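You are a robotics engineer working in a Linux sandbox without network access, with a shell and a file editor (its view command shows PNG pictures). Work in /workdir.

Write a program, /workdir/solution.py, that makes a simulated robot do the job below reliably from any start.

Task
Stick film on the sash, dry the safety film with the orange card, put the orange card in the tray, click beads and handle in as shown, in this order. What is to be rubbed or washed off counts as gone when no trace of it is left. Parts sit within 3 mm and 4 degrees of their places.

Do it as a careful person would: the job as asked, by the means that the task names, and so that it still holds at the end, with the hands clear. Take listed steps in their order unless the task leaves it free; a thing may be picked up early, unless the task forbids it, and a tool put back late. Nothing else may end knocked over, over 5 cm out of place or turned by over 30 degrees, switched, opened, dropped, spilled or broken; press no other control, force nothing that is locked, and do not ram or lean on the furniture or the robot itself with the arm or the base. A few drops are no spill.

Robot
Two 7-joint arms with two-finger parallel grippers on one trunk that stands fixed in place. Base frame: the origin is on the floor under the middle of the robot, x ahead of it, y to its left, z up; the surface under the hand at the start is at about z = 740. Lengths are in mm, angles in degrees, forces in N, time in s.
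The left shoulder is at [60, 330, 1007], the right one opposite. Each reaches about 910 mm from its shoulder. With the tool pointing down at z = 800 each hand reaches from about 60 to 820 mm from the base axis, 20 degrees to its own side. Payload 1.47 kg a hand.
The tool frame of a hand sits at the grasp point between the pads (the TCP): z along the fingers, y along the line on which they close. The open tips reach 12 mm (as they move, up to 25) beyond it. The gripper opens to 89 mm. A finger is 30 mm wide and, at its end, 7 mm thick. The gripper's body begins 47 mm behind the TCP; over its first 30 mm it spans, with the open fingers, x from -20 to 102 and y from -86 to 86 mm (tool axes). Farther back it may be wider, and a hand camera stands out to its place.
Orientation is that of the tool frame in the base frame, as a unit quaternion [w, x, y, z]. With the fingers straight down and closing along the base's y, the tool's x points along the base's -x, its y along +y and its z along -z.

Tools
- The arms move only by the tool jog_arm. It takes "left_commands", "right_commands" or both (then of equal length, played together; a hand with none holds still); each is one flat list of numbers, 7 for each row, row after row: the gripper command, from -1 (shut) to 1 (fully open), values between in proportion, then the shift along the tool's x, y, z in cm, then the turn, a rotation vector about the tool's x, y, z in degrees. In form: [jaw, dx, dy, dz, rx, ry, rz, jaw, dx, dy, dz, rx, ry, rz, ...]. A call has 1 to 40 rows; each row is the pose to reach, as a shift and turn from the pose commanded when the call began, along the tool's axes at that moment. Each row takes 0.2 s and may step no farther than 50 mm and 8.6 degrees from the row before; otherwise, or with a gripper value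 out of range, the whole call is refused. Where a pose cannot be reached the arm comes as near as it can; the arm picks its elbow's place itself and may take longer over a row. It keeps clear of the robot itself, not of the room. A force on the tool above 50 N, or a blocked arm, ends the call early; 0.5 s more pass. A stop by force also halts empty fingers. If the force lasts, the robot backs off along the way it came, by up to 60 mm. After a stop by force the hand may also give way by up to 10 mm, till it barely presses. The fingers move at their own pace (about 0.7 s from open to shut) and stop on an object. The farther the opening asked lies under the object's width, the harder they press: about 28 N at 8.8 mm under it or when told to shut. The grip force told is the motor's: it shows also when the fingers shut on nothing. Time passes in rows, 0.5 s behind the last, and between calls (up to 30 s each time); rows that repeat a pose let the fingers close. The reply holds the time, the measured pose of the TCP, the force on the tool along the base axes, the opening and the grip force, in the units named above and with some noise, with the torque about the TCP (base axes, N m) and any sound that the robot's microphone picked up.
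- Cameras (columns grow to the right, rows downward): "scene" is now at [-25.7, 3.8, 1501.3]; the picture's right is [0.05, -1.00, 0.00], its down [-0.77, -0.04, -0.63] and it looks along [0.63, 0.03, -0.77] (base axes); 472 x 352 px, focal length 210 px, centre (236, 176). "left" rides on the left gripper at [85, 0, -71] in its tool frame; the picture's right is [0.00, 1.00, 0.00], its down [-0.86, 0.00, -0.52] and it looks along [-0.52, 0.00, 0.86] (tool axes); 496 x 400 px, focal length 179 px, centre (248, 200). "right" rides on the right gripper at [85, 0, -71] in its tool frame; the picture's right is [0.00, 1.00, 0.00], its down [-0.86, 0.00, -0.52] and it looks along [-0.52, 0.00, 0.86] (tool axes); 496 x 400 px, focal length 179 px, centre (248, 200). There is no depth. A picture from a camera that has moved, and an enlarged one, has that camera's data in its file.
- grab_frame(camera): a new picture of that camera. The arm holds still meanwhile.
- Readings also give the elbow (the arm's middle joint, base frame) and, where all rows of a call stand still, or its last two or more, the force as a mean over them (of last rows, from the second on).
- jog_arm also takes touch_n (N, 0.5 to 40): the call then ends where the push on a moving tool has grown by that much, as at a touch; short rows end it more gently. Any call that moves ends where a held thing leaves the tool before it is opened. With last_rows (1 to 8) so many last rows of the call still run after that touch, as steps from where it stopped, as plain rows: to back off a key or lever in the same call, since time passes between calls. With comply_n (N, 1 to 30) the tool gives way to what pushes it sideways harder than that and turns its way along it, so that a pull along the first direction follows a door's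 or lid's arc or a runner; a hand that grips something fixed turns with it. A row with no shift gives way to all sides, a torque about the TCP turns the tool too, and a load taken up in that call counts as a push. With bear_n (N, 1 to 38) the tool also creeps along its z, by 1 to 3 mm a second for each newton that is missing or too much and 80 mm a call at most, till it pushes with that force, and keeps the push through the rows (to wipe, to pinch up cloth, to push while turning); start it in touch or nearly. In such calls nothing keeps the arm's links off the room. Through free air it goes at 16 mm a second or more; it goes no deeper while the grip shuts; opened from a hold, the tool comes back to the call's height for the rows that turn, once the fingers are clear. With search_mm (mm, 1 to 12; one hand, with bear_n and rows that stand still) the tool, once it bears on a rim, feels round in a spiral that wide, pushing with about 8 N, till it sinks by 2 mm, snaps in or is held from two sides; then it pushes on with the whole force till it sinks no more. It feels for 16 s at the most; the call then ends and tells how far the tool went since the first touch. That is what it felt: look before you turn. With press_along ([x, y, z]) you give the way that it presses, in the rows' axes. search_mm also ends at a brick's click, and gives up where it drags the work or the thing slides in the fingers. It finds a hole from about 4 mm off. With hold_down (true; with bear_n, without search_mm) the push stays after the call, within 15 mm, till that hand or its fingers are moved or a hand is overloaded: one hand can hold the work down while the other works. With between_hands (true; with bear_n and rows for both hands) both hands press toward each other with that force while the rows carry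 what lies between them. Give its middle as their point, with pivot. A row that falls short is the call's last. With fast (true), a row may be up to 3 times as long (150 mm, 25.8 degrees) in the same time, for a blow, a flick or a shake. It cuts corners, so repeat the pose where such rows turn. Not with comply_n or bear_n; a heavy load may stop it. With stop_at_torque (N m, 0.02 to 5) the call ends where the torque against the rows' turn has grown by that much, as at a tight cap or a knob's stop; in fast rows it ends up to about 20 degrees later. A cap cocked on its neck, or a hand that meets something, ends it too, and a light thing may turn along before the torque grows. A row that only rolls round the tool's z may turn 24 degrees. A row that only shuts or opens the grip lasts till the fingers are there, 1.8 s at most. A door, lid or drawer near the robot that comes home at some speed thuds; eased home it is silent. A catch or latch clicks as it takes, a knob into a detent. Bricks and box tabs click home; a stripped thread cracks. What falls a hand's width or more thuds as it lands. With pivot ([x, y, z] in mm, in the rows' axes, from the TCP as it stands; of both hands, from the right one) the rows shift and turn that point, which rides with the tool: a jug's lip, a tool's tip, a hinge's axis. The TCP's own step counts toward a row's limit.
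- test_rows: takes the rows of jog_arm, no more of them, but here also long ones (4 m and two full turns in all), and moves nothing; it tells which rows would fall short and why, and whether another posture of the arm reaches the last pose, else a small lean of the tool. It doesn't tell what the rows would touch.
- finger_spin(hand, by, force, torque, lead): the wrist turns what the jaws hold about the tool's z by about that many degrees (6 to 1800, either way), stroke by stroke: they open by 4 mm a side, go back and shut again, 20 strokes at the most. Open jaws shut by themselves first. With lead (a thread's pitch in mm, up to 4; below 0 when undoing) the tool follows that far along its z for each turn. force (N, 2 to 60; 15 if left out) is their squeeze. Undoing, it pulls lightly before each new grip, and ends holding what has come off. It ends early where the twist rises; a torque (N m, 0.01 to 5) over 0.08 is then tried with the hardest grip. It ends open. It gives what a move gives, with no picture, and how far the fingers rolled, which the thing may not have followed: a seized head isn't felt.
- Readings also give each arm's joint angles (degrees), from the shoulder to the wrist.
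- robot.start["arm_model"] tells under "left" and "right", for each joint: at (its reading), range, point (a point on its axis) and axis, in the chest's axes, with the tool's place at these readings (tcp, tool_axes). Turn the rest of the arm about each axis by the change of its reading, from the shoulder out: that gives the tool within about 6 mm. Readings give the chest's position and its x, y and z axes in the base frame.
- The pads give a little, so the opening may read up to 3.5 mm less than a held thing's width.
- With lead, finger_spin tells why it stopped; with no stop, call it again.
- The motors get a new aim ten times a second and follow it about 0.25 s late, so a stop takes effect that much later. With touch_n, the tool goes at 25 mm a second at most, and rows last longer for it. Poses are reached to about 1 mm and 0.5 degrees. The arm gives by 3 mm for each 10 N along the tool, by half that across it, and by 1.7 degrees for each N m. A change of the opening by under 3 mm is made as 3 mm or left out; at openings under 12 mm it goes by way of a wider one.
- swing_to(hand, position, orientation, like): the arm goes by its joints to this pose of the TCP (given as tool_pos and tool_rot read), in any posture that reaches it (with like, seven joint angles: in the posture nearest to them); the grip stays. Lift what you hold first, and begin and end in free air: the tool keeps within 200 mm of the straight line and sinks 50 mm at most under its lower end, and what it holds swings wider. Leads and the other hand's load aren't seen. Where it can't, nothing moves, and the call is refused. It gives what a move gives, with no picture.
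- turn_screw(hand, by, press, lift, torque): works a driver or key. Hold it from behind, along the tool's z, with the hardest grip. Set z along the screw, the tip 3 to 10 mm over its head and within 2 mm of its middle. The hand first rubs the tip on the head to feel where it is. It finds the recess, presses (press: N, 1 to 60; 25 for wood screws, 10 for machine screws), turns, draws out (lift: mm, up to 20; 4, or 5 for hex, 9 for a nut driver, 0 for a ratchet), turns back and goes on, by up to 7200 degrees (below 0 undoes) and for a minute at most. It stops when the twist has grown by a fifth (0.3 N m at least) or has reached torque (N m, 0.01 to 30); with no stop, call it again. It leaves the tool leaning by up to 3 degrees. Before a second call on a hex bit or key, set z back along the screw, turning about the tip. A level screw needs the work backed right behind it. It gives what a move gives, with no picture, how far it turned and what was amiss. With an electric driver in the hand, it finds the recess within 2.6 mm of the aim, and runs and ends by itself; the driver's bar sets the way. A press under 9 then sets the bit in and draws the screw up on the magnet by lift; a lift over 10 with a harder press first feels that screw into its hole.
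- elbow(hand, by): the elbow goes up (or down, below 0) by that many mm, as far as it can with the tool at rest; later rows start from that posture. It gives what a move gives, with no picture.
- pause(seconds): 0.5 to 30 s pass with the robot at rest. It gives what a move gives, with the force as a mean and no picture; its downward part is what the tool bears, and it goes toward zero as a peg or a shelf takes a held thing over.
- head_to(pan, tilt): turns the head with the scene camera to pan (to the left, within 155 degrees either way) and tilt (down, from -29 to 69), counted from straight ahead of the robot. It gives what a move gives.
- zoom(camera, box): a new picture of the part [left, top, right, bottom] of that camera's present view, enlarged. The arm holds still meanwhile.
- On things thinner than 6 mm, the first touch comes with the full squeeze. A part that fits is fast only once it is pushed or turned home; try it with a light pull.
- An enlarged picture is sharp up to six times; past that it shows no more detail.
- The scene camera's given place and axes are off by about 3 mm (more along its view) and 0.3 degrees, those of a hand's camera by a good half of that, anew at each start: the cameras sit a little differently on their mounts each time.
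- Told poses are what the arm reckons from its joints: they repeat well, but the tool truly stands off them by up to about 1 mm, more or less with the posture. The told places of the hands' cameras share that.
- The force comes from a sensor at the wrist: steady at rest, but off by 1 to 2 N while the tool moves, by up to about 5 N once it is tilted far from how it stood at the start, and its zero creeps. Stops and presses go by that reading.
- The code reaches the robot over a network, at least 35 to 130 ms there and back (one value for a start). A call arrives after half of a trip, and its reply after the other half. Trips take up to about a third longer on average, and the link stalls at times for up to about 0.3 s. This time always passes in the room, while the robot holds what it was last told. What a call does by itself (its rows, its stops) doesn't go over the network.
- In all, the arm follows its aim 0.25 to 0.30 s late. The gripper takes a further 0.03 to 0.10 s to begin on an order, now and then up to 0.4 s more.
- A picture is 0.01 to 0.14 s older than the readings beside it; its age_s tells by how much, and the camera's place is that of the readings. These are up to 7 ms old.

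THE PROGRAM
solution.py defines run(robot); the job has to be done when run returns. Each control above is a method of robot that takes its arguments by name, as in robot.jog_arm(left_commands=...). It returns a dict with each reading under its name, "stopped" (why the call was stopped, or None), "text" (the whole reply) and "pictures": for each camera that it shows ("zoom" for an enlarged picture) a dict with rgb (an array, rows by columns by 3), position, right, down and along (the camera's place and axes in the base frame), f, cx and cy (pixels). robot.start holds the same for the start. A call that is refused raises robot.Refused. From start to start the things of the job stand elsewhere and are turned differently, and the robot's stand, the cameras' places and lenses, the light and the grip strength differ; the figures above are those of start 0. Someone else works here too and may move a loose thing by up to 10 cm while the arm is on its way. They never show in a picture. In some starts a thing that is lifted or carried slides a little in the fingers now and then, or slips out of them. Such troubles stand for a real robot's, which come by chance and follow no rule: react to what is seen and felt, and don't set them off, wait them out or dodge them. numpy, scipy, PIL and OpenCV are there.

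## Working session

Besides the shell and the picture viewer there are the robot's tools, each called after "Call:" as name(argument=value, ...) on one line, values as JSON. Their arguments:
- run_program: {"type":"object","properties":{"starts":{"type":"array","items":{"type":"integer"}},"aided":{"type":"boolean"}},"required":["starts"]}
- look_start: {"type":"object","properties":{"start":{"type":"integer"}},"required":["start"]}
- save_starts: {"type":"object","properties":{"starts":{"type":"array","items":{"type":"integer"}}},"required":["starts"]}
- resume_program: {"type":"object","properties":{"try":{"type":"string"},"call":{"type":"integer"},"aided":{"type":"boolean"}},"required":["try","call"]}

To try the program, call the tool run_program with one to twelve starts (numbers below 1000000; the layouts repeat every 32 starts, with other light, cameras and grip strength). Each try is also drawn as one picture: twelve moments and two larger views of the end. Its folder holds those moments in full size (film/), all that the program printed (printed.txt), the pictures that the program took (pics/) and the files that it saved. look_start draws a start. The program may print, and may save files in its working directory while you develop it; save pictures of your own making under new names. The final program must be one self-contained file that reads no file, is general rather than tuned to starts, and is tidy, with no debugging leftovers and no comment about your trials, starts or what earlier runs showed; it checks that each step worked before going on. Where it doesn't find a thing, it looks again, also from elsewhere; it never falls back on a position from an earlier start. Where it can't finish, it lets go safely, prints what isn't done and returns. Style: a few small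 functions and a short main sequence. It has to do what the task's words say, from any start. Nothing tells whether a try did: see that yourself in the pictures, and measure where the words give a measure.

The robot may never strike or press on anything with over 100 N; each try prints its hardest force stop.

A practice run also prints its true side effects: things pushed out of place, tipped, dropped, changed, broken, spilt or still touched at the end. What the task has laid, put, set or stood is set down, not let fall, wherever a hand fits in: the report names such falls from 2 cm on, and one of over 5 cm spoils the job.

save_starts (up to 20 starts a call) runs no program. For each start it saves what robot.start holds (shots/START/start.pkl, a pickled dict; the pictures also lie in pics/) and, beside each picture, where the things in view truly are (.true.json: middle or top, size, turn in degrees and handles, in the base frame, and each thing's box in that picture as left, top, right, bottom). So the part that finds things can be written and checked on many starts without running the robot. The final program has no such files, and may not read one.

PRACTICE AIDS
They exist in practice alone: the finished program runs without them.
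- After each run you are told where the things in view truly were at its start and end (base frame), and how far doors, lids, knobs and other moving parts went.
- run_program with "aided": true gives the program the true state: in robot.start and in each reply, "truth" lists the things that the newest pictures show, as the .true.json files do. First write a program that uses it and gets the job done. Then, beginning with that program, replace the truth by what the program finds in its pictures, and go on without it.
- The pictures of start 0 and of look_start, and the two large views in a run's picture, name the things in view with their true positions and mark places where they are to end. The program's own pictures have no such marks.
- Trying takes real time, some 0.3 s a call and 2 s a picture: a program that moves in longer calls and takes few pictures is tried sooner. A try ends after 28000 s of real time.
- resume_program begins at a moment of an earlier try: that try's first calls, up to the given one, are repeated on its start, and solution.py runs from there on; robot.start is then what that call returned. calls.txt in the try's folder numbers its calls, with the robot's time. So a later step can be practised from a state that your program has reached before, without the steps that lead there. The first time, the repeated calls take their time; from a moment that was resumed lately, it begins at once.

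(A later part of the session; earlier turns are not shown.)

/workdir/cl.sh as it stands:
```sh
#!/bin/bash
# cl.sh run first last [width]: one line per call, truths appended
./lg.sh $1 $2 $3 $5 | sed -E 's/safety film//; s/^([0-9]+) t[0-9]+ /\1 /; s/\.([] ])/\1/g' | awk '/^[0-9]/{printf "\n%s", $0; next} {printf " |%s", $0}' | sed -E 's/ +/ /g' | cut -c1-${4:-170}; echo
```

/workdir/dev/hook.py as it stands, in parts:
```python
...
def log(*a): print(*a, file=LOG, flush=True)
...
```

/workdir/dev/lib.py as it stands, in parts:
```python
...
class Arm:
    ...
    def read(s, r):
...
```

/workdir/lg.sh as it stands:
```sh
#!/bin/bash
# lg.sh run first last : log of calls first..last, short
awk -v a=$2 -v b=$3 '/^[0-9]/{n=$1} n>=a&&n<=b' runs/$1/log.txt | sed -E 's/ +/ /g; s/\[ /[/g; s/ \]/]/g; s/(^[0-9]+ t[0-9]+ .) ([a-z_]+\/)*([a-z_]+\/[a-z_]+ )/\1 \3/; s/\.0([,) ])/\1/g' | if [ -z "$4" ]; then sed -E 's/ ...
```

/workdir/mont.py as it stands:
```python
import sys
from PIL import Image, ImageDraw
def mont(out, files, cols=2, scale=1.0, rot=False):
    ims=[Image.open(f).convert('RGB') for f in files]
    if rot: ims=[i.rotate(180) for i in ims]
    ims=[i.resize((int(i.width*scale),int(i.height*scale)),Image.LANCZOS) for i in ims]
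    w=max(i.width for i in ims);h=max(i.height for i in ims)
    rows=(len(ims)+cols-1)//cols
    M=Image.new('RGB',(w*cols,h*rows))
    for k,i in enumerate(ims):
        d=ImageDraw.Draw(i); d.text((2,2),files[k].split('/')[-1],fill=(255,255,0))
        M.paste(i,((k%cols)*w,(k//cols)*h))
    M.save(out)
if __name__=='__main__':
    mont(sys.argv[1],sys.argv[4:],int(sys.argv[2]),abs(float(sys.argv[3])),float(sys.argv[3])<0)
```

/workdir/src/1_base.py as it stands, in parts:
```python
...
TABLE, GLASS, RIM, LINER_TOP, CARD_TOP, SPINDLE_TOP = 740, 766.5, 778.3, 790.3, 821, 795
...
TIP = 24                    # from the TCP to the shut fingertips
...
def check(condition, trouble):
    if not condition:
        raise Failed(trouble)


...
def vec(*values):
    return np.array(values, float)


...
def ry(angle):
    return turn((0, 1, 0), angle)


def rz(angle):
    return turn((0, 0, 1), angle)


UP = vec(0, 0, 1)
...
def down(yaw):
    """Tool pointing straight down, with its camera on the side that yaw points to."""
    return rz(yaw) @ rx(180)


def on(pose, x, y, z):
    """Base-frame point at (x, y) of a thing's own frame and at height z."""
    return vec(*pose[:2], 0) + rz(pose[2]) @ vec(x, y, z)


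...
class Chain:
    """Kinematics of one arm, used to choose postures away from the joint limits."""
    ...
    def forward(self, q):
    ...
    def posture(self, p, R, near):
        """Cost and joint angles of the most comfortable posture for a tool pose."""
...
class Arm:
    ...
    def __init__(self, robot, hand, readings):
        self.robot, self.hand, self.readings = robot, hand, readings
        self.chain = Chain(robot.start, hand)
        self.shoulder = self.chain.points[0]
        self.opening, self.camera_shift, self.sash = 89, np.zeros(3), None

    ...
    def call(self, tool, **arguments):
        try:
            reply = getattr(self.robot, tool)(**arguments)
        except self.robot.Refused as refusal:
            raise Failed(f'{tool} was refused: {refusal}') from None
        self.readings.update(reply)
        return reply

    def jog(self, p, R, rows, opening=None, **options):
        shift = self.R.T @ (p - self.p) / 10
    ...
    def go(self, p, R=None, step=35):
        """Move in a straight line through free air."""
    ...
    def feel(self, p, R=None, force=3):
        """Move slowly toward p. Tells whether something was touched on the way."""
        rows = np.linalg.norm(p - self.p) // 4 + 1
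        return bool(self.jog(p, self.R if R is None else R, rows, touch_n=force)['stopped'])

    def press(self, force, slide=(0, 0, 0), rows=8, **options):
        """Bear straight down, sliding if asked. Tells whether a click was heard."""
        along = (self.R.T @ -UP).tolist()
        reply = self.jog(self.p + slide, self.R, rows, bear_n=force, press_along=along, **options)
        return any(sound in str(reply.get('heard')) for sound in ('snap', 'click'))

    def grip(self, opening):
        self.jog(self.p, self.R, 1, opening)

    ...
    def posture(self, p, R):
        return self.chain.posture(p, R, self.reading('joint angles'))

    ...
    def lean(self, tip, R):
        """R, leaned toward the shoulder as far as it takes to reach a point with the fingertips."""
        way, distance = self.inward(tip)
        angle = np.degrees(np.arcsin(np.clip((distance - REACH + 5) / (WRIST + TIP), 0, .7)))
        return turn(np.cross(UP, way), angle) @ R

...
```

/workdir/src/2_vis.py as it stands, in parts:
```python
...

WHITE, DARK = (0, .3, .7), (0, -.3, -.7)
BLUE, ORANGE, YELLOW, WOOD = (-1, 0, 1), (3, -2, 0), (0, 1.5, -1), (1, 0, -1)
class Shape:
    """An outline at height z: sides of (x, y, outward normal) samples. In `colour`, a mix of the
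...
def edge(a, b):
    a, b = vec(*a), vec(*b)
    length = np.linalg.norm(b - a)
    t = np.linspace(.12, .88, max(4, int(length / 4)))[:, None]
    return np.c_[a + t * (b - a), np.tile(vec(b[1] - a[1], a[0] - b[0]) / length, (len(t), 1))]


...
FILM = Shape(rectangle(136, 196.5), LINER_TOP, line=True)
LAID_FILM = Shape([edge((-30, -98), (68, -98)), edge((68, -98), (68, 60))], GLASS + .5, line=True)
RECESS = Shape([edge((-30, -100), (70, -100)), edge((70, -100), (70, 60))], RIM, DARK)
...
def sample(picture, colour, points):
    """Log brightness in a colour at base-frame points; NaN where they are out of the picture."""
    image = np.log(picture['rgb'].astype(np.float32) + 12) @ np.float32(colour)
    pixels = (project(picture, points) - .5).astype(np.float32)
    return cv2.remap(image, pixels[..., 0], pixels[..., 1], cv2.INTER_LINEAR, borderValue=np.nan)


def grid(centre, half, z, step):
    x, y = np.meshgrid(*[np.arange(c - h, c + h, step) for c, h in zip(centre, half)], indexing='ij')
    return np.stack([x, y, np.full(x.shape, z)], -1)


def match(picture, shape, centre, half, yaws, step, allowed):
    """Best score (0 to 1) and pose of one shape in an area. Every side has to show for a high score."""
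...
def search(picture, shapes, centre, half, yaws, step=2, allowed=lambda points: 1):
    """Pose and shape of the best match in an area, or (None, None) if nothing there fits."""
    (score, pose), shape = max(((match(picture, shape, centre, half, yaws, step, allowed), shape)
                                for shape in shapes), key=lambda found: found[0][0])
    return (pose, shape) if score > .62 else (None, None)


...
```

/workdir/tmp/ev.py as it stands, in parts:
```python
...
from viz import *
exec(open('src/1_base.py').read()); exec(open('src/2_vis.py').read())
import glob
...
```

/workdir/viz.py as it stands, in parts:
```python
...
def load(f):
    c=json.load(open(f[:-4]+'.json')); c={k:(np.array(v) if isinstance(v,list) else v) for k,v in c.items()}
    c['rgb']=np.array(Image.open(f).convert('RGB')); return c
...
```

```bash
cd /workdir && python3 mont.py tmp/m.png 4 0.8 $(ls runs/043_start7/pics/*_zoom.png | tail -6) && ls runs/043_start7/pics/*_zoom.png | tail -6;  cat runs/043_start8/printed.txt; n=$(grep -E "^[0-9]+ .*free_hands" runs/043_start8/log.txt | head -1 | cut -d' ' -f1); ./cl.sh 043_start8 $((n-12)) $((n+1)) 230 q
```

```text
runs/043_start7/pics/270_zoom.png
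runs/043_start7/pics/275_zoom.png
runs/043_start7/pics/295_zoom.png
runs/043_start7/pics/299_zoom.png
runs/043_start7/pics/319_zoom.png
runs/043_start7/pics/323_zoom.png
FAILED 307.3 the bead is not between the fingers
FAILED 336.1 the bead is not between the fingers
FAILED 364.7 the bead is not between the fingers
GAVE UP gave up

183 r rise/go [663.2 -117.3 910.2] F [0 0 0] gap 20 q [31 38 -17 75 11 69 104] 
184 r look_down/swing [532 -400.5 1072.6] F [0 0 0] gap 20 q [7 -10 -15 114 -1 64 -8] 
185 r look_down/go [532.4 -400.5 1072.1] F [0 0 0] gap 20 q [7 -10 -15 114 -1 64 -7] 
186 r look_down/picture [532.4 -400.5 1072.1] F [0 0 0] gap 20 q [7 -10 -15 114 -1 64 -7] | match 0.67 [814.7 -238.5 96] 750 | match 0.36 [504.7 -256.5 0] 759
187 r hover/grip [532.4 -400.5 1072.1] F [0 0 0] gap 60 q [7 -10 -15 114 -1 64 -7] 
188 r hover/swing [777.5 -242.7 896] F [0 0 0] gap 60 q [0 45 10 68 -10 54 -84] 
189 r hover/go [793.5 -241.7 833.1] F [0 0 0] gap 60 q [1 53 10 64 -10 49 -85] 
190 r hover/picture [793.5 -241.7 833.1] F [0 0 0] gap 60 q [1 53 10 64 -10 49 -85] | match 0.88 [815.7 -237.5 98] 750 | match 0.29 [812.7 -240.5 99] 759 | refine [815.81 -237.04 97.43] 1 0.69
191 r pick/grip [793.3 -241.7 832.8] F [0 0 0] gap 29.2 q [1 53 10 64 -10 49 -85] 
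192 r pick/go [804 -238.7 793.3] F [0 1 0] gap 28.8 q [2 60 10 59 -11 48 -86] 
193 r pick/feel {'t': 3} [810 -238.3 769.8] F [0 0 0] gap 28.8 q [2 64 10 56 -11 46 -86] 
194 r pick/grip [809.9 -237.8 768.6] F [0 1 0] gap 0 q [2 64 9 56 -11 47 -85] stopped in row 1 (right hand): the held thing left the tool; the commanded pose is now the measured one | T long bead (837, -234, 745) -76 90 (740, 751)
195 r free_hands/grip [809.4 -237.6 768.8] F [0 0 0] gap 8 q [2 63 9 57 -11 46 -85] | T long bead (838, -233, 745) -76 90 (740, 751) rel [1 22 30]
196 r rise/go [810 -237.5 797.7] F [0 0 0] gap 8 q [2 61 10 57 -11 49 -85] 
```

View /workdir/tmp/m.png

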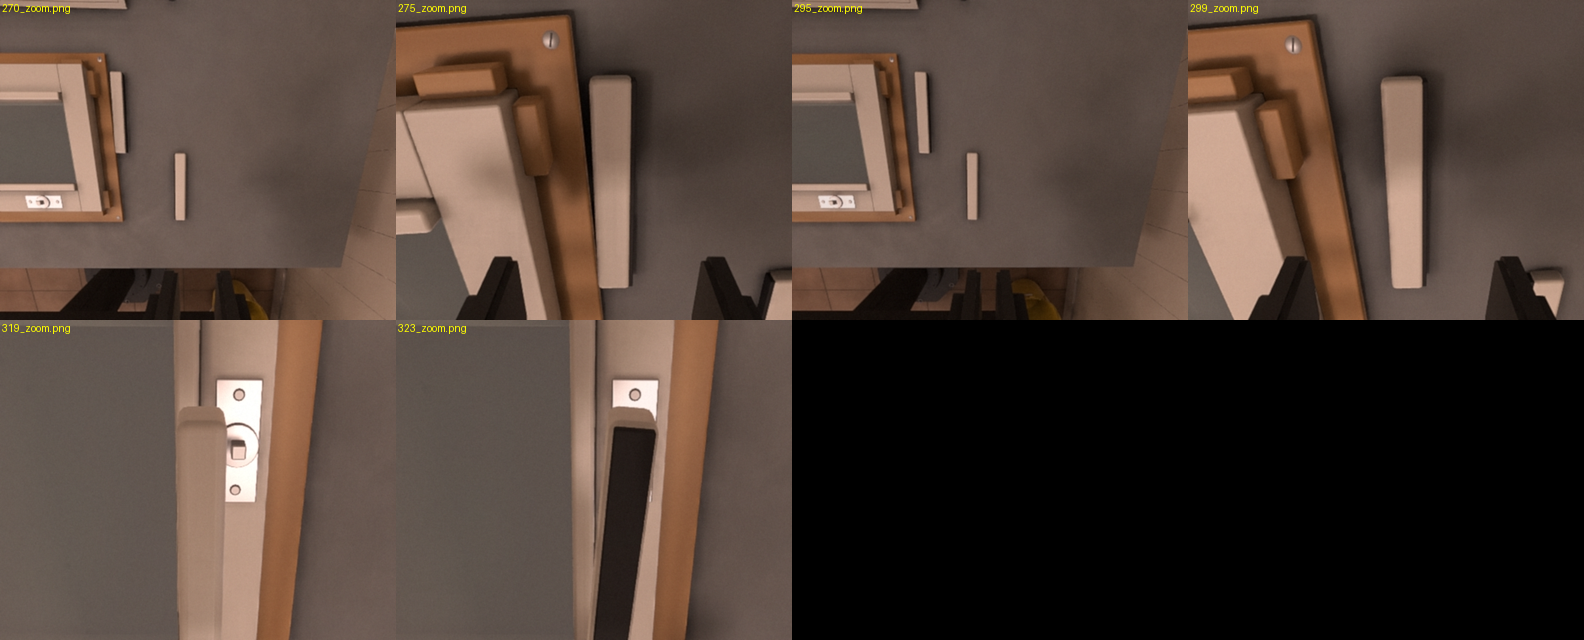

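```bash
cd /workdir && grep -h "snap" runs/04[0-3]_*/log.txt | awk '{print $4, $5, $6}' | sed -E 's/\[.*//; s/^[a-z_]+\///' | sort | uniq -c; n=$(grep -E "^[0-9]+ .*free_hands" runs/043_start5/log.txt | head -1 | cut -d' ' -f1); ./cl.sh 043_start5 $((n-8)) $((n+1)) 200; grep -n -A3 "thud" runs/042_start3/log.txt | cut -c1-220 | head -12; cat runs/043_start9/printed.txt | tail -5
```

```text
      3 press {'b': 20,
      1 seat_bead/feel {'t': 3}
     19 seat_bead/press {'b': 26}
      1 seat_bead/press {'b': 30}

336 r hover/grip [429.1 -350.7 1072.7] F [0 0 0] gap 60 
337 r hover/swing [622.1 -367 897.2] F [0 0 0] gap 60 
338 r hover/go [621.9 -367.7 833.9] F [0 0 1] gap 60 
339 r hover/picture [621.9 -367.7 833.9] F [0 0 1] gap 60 | match 0.88 [619.7 -369.4 266] 754.4 | refine [620.5 -369.4 266.03] 1 1.0
340 r pick/grip [621.6 -367.3 833.4] F [0 -1 0] gap 29.9 
341 r pick/go [620.8 -370.4 792.9] F [0 0 0] gap 29.9 | T sash handle (673, -332, 749) -108 0 (740, 758) rel [42 49 44]
342 r pick/feel {'t': 3} [620.6 -368.3 768.9] F [0 0 0] gap 29.9 | T sash handle (709, -338, 749) -95 0 (740, 758) rel [36 86 20]
343 r pick/grip [620.6 -368.3 768.9] F [0 0 0] gap 0 
344 r free_hands/grip [620.6 -368.3 768.9] F [0 0 0] gap 8 
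345 r rise/go [620.5 -368.4 798.6] F [0 0 0] gap 8 

544:333 t509 r fit_handle/swing  [ 512.7 -324.6  912.1] F [0 2 1] gap 0.0 q [ 11   1 -11 126   2  54  58] thud stopped (right hand): the held thing left the tool; the commanded pose is now the measured one
545-      T sash handle (478.0, -368.0, 749.0) -164.0 90 (736.0, 761.0) rel [ 22.  53. 162.]
546-334 t510 r free_hands/grip  [ 513.5 -330.4  912.3] F [ 0 -2  0] gap 8.0 q [ 11   1 -11 126   2  54  58]  
547-335 t512 r free_hands/park/swing  [ 300.  -450.  1049.3] F [ 0 -2  0] gap 8.0 q [  0 -45 -18 138 -12  85 -12]  
```

```bash
cd /workdir && ls runs/042_start3/pics/*_zoom.png | tail -8; python3 mont.py tmp/m.png 3 1.0 $(ls runs/042_start3/pics/*_zoom.png | tail -5 | sed -n '1p;3p;2p'); sed -n '548,560p' runs/042_start3/log.txt | cut -c1-150
```

```text
runs/042_start3/pics/338_zoom.png
runs/042_start3/pics/341_zoom.png
runs/042_start3/pics/364_zoom.png
runs/042_start3/pics/368_zoom.png
runs/042_start3/pics/383_zoom.png
runs/042_start3/pics/387_zoom.png
runs/042_start3/pics/396_zoom.png
runs/042_start3/pics/401_zoom.png
336 t513 l free_hands/grip  [ 299.9  449.9 1050.3] F [0 0 0] gap 52.0 q [ -1 -44 -17 138 -12  85 -13]  
337 t514 l free_hands/park/swing  [ 299.9  449.9 1050.3] F [0 0 0] gap 52.0 q [ -1 -44 -17 138 -12  85 -13]  
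338 t516 r fit_handle/pick/survey/look_down/swing  [ 431.8 -451.8 1072.9] F [ 0 -1  0] gap 8.0 q [  3 -28 -19 128  -6  67 -13]  
339 t516 r survey/look_down/go  [ 431.9 -451.5 1072.4] F [ 0 -1  0] gap 8.0 q [  3 -28 -19 128  -6  67 -12]  
340 t516 r fit_handle/pick/survey/look_down/picture  [ 431.9 -451.5 1072.4] F [ 0 -1  0] gap 8.0 q [  3 -28 -19 128  -6  67 -12]  
      match 0.77 [ 438.3 -381.2  196. ] 754.4
341 t518 r fit_handle/pick/hover/grip  [ 431.9 -450.3 1072.3] F [ 0 -2  0] gap 60.0 q [  3 -28 -19 128  -6  67 -12]  
342 t519 r fit_handle/pick/hover/swing  [ 438.3 -381.3  897.8] F [ 0 -1  0] gap 60.0 q [  9 -12 -17 141  -5  50 -20]  
343 t520 r pick/hover/go  [ 438.2 -381.9  833.4] F [ 0 -2  1] gap 60.0 q [ 10  -4 -18 146  -2  38 -23]  
344 t520 r fit_handle/pick/hover/picture  [ 438.2 -381.9  833.4] F [ 0 -2  1] gap 60.0 q [ 10  -4 -18 146  -2  38 -23]  
      match 0.55 [ 436.3 -381.7  193. ] 754.4
345 t521 r free_hands/grip  [ 437.8 -381.8  833.2] F [ 0 -2  0] gap 68.0 q [ 10  -4 -18 146  -2  38 -23]  
346 t522 r park/rise/go  [ 437.9 -381.6  863.3] F [ 0 -2  0] gap 68.0 q [  9  -8 -17 144  -4  44 -21]  
```

View /workdir/tmp/m.png

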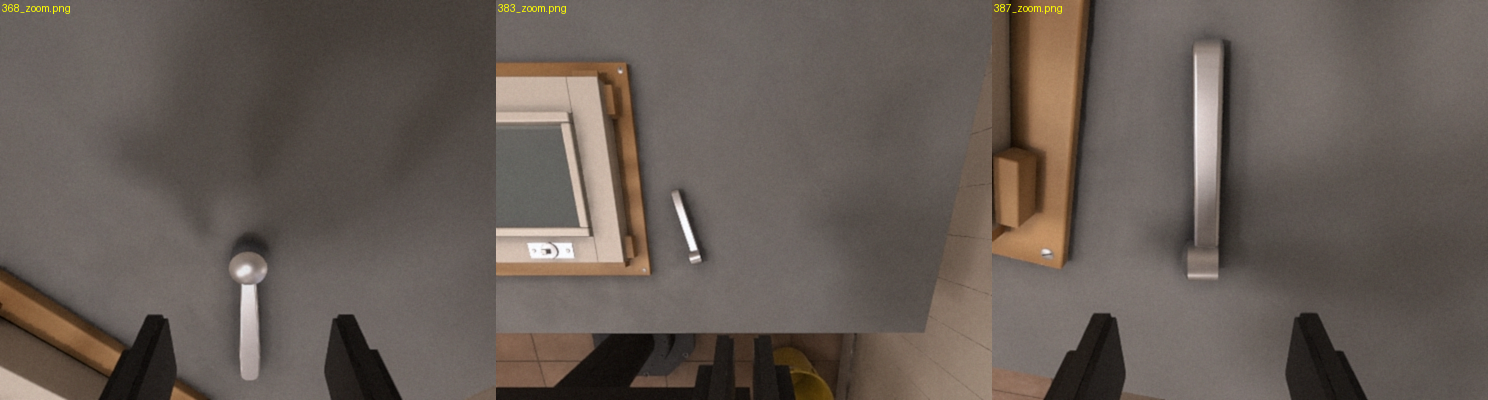

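```bash
cd /workdir && python3 - <<'E'
import re,glob
d='runs/043_start9'
zs=sorted(glob.glob(d+'/pics/*_zoom.png')); k=-1
for l in open(d+'/log.txt'):
    m=re.match(r'(\d+) t\d+ (.) (\S*picture) ',l)
    if m:
        k+=1
        if re.search('card|dry|fix',l) or 14<k<26: print(zs[k][-12:],m.group(1),m.group(2),m.group(3))
E
```

```text
106_zoom.png 85 r stick_film/fix_film/look_down/picture
110_zoom.png 89 l dry_film/take_card/survey/look_down/picture
114_zoom.png 92 l dry_film/take_card/inspect/look_down/picture
140_zoom.png 114 l dry_film/look_down/picture
143_zoom.png 117 l stow_card/survey/look_down/picture
147_zoom.png 120 l stow_card/inspect/look_down/picture
150_zoom.png 123 l stow_card/picture
162_zoom.png 134 l stow_card/look_down/picture
169_zoom.png 140 r fit_bead/pick/survey/look_down/picture
173_zoom.png 144 r fit_bead/pick/hover/picture
194_zoom.png 163 r fit_bead/turn_bead/top_brightness/top_brightness/picture
198_zoom.png 166 r fit_bead/turn_bead/top_brightness/top_brightness/picture
222_zoom.png 188 r fit_bead/pick/survey/look_down/picture
```

```bash
cd /workdir && python3 mont.py tmp/m.png 3 0.9 runs/043_start9/pics/{106,114,140,147,150,162}_zoom.png
```

```text
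(no output)
```

View /workdir/tmp/m.png

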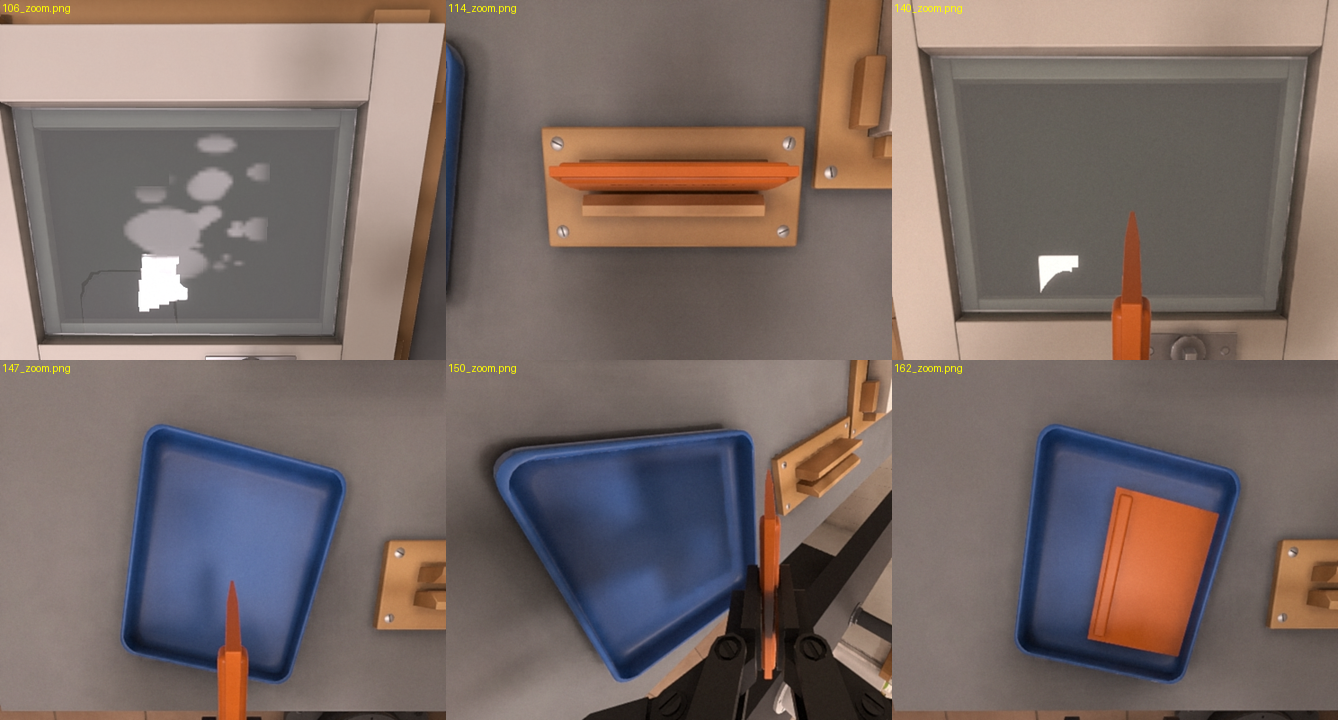

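```bash
cd /workdir && cp -r src tmp/src_ctx4 && python3 - <<'E'
import re
def sub(f,a,b,n=1):
    s=open(f).read(); assert s.count(a)>=1,(f,a); open(f,'w').write(s.replace(a,b) if n==0 else s.replace(a,b,n))
f='src/1_base.py'
sub(f,"        self.opening, self.camera_shift, self.sash = 89, np.zeros(3), None","        self.opening, self.clicked, self.camera_shift, self.sash = 89, False, np.zeros(3), None")
sub(f,"""        self.readings.update(reply)
        return reply
""","""        self.readings.update(reply)
        self.clicked |= any(sound in str(reply.get('heard')) for sound in ('snap', 'click'))
        return reply
""")
sub(f,'''        """Bear straight down, sliding if asked. Tells whether a click was heard."""
        along = (self.R.T @ -UP).tolist()
        reply = self.jog(self.p + slide, self.R, rows, bear_n=force, press_along=along, **options)
        return any(sound in str(reply.get('heard')) for sound in ('snap', 'click'))
''','''        """Bear straight down, sliding if asked."""
        self.jog(self.p + slide, self.R, rows, bear_n=force, press_along=(self.R.T @ -UP).tolist(), **options)

    def touch(self, spot):
        """Put the shut fingertips on a spot. Tells how far above it they came to rest."""
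        R = self.lean(spot, down(np.degrees(np.arctan2(self.R[1, 0], self.R[0, 0]))))
        p = spot + (15 * abs(R[2, 0]) + 7 * abs(R[2, 1])) * UP - TIP * R[:, 2]
        self.go(self.p + max(0, p[2] + 35 - self.p[2]) * UP)
        self.grip(0)
        self.go(p + 35 * UP, R)
        check(self.feel(p - 6 * UP, R), 'the fingers met nothing')
        return p[2]
''')
f='src/2_vis.py'
sub(f,"LAID_FILM = Shape([edge((-30, -98), (68, -98)), edge((68, -98), (68, 60))], GLASS + .5, line=True)",
      "LAID_FILM = Shape([edge((-30, -98.5), (68, -98.5)), edge((68, -98), (68, 60))], GLASS + .5, GREY)")
sub(f,"WHITE, DARK = (0, .3, .7), (0, -.3, -.7)","WHITE, DARK, GREY = (0, .3, .7), (0, -.3, -.7), (-1, 0, 1.6)")
E
cat > tmp/wet.py <<'E'
import sys,re
sys.path.insert(0,'/workdir')
from viz import *
exec(open('src/1_base.py').read()); exec(open('src/2_vis.py').read())
def wet(picture,sash):
    points = on(sash,0,0,0)+grid((0,0),(57,87),GLASS,.5)@rz(sash[2]).T
    blue = sample(picture,(0,0,1),points)
    glare = cv2.dilate(np.uint8(blue>np.log(12+225)),np.ones((11,11)))
    pale = np.uint8(blue>np.nanmedian(blue)+.12)&~glare
    return cv2.erode(pale,np.ones((3,3))).sum()/4, np.nanmedian(blue), glare.sum()/4, np.isnan(blue).mean()
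for d in sorted(glob.glob('runs/04[0-3]_*')):
    zs=sorted(glob.glob(d+'/pics/*_zoom.png')); k=-1; out=[]
    for l in open(d+'/log.txt'):
        m=re.match(r'(\d+) t\d+ (.) (\S*picture) ',l)
        if m:
            k+=1
            if re.search('(dry_film|fix_film)/look_down',l):
                pic=load(zs[k]); o=(20,-20) if 'fix' in l else (0,0)
                best=min(((x0,y0) for x0 in (540,590,640) for y0 in (0,-50,-100,-150)),key=lambda b:np.hypot(*(pic['position'][:2]-b-o)))
                out.append(('wet ' if 'fix' in l else 'dry ')+str(np.round(wet(pic,vec(*best,0)),1)))
    if out: print(d,*out)
E
python3 tmp/wet.py
```

```text
runs/042_start1 dry [ 51.    4.5 278.8   0. ]
runs/042_start3 dry [  2.    4.6 151.2   0. ]
runs/043_start2 wet [2391.2    4.6 1194.8    0. ] dry [  0.    4.5 406.8   0. ]
runs/043_start5 wet [2578.5    4.5  798.     0. ] dry [  0.    4.7 284.2   0. ]
runs/043_start7 wet [2496.8    4.5 1041.2    0. ] dry [  0.    4.6 208.2   0. ]
runs/043_start8 wet [2353.5    4.6  989.     0. ] dry [ 62.5   4.5 353.    0. ]
runs/043_start9 wet [2419.8    4.7 1240.8    0. ] dry [  0.    4.6 500.2   0. ]
```

```bash
cd /workdir && python3 - <<'E'
import re,glob,os
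fs=[]
for d in ('runs/042_start1','runs/042_start3','runs/043_start8'):
    zs=sorted(glob.glob(d+'/pics/*_zoom.png')); k=-1
    for l in open(d+'/log.txt'):
        if re.match(r'(\d+) t\d+ (.) (\S*picture) ',l):
            k+=1
            if 'dry_film/look_down' in l: fs.append(zs[k])
os.system('python3 mont.py tmp/m.png 3 1.0 '+' '.join(fs))
E
```

```text
(no output)
```

View /workdir/tmp/m.png

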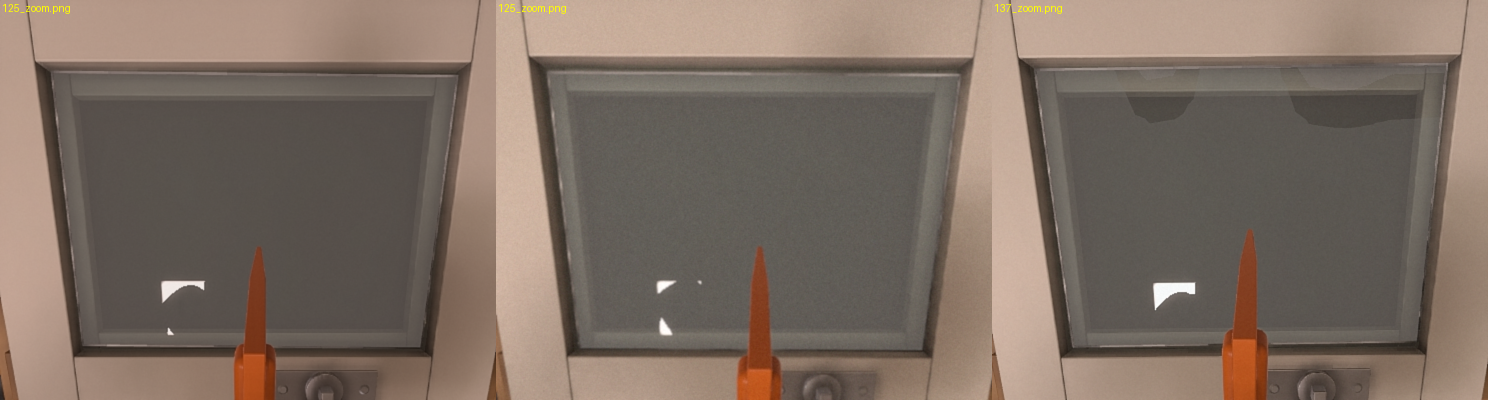

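```bash
cd /workdir && grep -E " l .*turn_bead" runs/043_start9/log.txt | head -12 | sed -E 's/ +/ /g' | cut -c1-130; cat > tmp/k.py <<'E'
import pickle,numpy as np
exec(open('src/1_base.py').read())
np.set_printoptions(precision=0,suppress=True,linewidth=160)
st=pickle.load(open('shots/0/start.pkl','rb'))
L=Chain(st,'left'); Rr=Chain(st,'right')
for x,y in ((470,-130),(470,-290),(470,-360),(470,-440),(420,-440)):
  for reach in (57,98):
    p=vec(x,y+reach,930); R=rz(-90)@ry(90)
    c,q=L.posture(p,R,vec(0,-44,-17,138,-12,85,-13))
    print(x,y,reach,round(c),q,L.forward(q)[2][3])
E
python3 tmp/k.py
```

```text
153 t226 l fit_bead/turn_bead/grip [ 299.8 450.2 1050. ] F [0 0 0] gap 49.6 q [ -1 -45 -17 138 -12 85 -13] 
154 t229 l fit_bead/turn_bead/swing [469.9 58.3 959.9] F [ 0 -1 0] gap 49.6 q [ 6 15 -3 134 93 89 32] 
155 t231 l fit_bead/turn_bead/go [470.8 9.4 929.7] F [-1 -1 0] gap 49.6 q [ 10 20 1 131 100 84 28] 
156 t234 l fit_bead/turn_bead/feel {'t': 3} [469.6 -31.9 930.5] F [ 0 -1 1] gap 49.6 q [ 13 22 4 129 104 81 28] 
157 t235 l fit_bead/turn_bead/grip [470.1 -31.6 930.7] F [ 1 -2 0] gap 20.0 q [ 13 22 4 129 104 80 28] 
161 t240 l fit_bead/turn_bead/go [469.7 -31.6 930.2] F [ 0 -1 0] gap 20.0 q [ 13 22 4 129 105 80 28] 
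162 t243 l fit_bead/turn_bead/go [470.2 -31.8 929.4] F [ 0 -1 1] gap 20.0 q [ 15 22 2 129 105 81 -62] 
164 t246 l fit_bead/turn_bead/go [469.9 -30.8 930.6] F [ 0 -1 0] gap 20.0 q [ 11 22 6 129 104 80 27] 
165 t249 l fit_bead/turn_bead/go [469.6 -32. 929.5] F [ 0 -1 0] gap 20.0 q [ 7 22 10 129 103 78 117] 
171 t255 l fit_bead/turn_bead/grip [470. -31.9 929.6] F [ 0 -1 1] gap 44.0 q [ 7 22 10 129 103 78 117] 
172 t256 l fit_bead/turn_bead/go [470. 38.1 930. ] F [ 0 -1 1] gap 44.0 q [ 3 20 4 132 96 86 118] 
173 t261 l fit_bead/turn_bead/park/swing [ 300.3 450.4 1049.8] F [0 0 0] gap 44.0 q [ -2 -44 -17 138 -12 85 -13] 
470 -130 57 73 [ 10.  24.  13. 126. 107.  74.  27.] [ 223.  288. 1253.]
470 -130 98 68 [  8.  22.  10. 129. 103.  79.  27.] [ 216.  299. 1259.]
470 -290 57 91 [ 20.  39.  25. 105. 116.  56.  26.] [ 259.  234. 1206.]
470 -290 98 87 [ 17.  34.  22. 111. 115.  61.  26.] [ 250.  250. 1222.]
470 -360 57 99 [ 25.  48.  29.  91. 116.  47.  26.] [ 273.  203. 1171.]
470 -360 98 95 [ 22.  42.  26.  99. 117.  52.  26.] [ 266.  222. 1193.]
470 -440 57 109 [ 32.  61.  36.  69. 109.  35.  30.] [ 280.  159. 1111.]
470 -440 98 104 [ 28.  54.  32.  81. 114.  41.  27.] [ 278.  182. 1145.]
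420 -440 57 101 [  57.   82.  -25.   42.  -40.  -58. -126.] [242.  95. 998.]
420 -440 98 100 [  56.   71.  -18.   65.  -42.  -66. -138.] [ 238.   96. 1054.]
```

```bash
cd /workdir && ls shots | tr '\n' ' '; python3 - <<'E'
import json,glob,numpy as np
for s in sorted(map(int,__import__('os').listdir('shots'))):
    T={}
    for f in glob.glob(f'shots/{s}/pics/*.true.json'):
        d=json.load(open(f)); d=d if isinstance(d,list) else d.get('things',d)
        for t in d: T[(t['name'],tuple(t.get('centre',t.get('top',()))))]=t
    sash=[k for k in T if 'glass' in k[0] or k[0]=='sash']
    if s==0: print(sorted({k[0] for k in T}))
    film=[k[1] for k in T if k[0]=='safety film'][0]; x0,y0=film[0]-54,film[1]-310
    print(s,(x0,y0),' '.join('%s(%d,%d,%d)'%(k[0][0]+k[0][-1],k[1][0]-x0,k[1][1]-y0,t['yaw']) for k,t in sorted(T.items()) if 'bead' in k[0] or 'handle' in k[0] or k[0]=='tray'))
E
```

```text
0 1 10 11 12 13 14 15 2 3 4 5 6 7 8 9 ['long bead', 'orange card', 'safety film', 'sash handle', 'short bead', 'small sash', 'tray']
0 (590.0, -100.0) ld(145,-258,-88) ld(188,-357,-91) se(27,-283,42) sd(-167,12,-173) sd(-152,-238,168) ty(-78,412,-102)
1 (590.0, -100.0) ld(-99,-211,-4) ld(148,-344,-94) se(198,-318,104) sd(-151,-18,-1) sd(-52,-355,-3) ty(-132,402,-87)
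2 (590.0, 0.0) ld(75,-368,-114) ld(177,-136,-106) se(-107,-343,-128) sd(-162,-57,-170) sd(-138,-220,71) ty(-77,432,-101)
3 (540.0, -150.0) ld(52,-420,17) ld(138,-261,67) se(-43,-243,-44) sd(-160,-74,164) sd(50,-261,8) ty(-106,383,-89)
4 (590.0, -50.0) ld(-148,-233,100) ld(166,-241,71) se(8,-378,-153) sd(-169,-6,6) sd(-13,-304,85) ty(-82,422,-115)
5 (540.0, -50.0) ld(-59,-455,-166) ld(218,-332,-26) se(85,-277,-94) sd(-144,-346,137) sd(-7,-306,79) ty(-85,422,-56)
6 (590.0, 0.0) ld(-33,-244,159) ld(108,-353,-170) se(-153,2,-76) sd(36,-430,71) sd(169,-135,174) ty(-66,433,-84)
7 (540.0, -100.0) ld(-54,-430,65) ld(103,-298,114) se(247,-268,175) sd(-68,-269,89) sd(48,-173,-93) ty(-130,377,-96)
8 (640.0, -100.0) ld(-78,-186,0) ld(178,-137,-82) se(224,-329,79) sd(-131,-293,-65) sd(47,-390,42) ty(-94,428,-84)
9 (640.0, 0.0) ld(-80,-447,-78) ld(34,-205,-175) se(-161,-224,-102) sd(65,-311,-143) sd(159,-334,-170) ty(-119,414,-102)
10 (590.0, -150.0) ld(-100,-198,176) ld(-82,-444,-180) se(-65,-303,84) sd(-153,-294,58) sd(116,-333,-129) ty(-129,399,-81)
11 (540.0, -100.0) ld(-10,-375,113) ld(85,-348,91) se(-130,-313,10) sd(-59,-205,79) sd(169,-216,2) ty(-87,436,-99)
12 (590.0, -50.0) ld(-28,-282,-170) ld(203,-352,-11) se(34,-374,-171) sd(-146,-108,180) sd(-58,-207,103) ty(-109,433,-68)
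13 (640.0, -150.0) ld(83,-324,-93) ld(181,-78,75) se(7,-263,-119) sd(-149,-346,106) sd(-61,-317,177) ty(-83,401,-72)
14 (590.0, -100.0) ld(-67,-383,153) ld(220,-222,-85) se(-78,-285,-180) sd(-149,-55,-4) sd(131,-279,139) ty(-78,403,-71)
15 (640.0, -150.0) ld(-107,-439,-143) ld(1,-227,154) se(14,-324,-160) sd(-159,-251,155) sd(128,-426,-152) ty(-88,421,-64)
```

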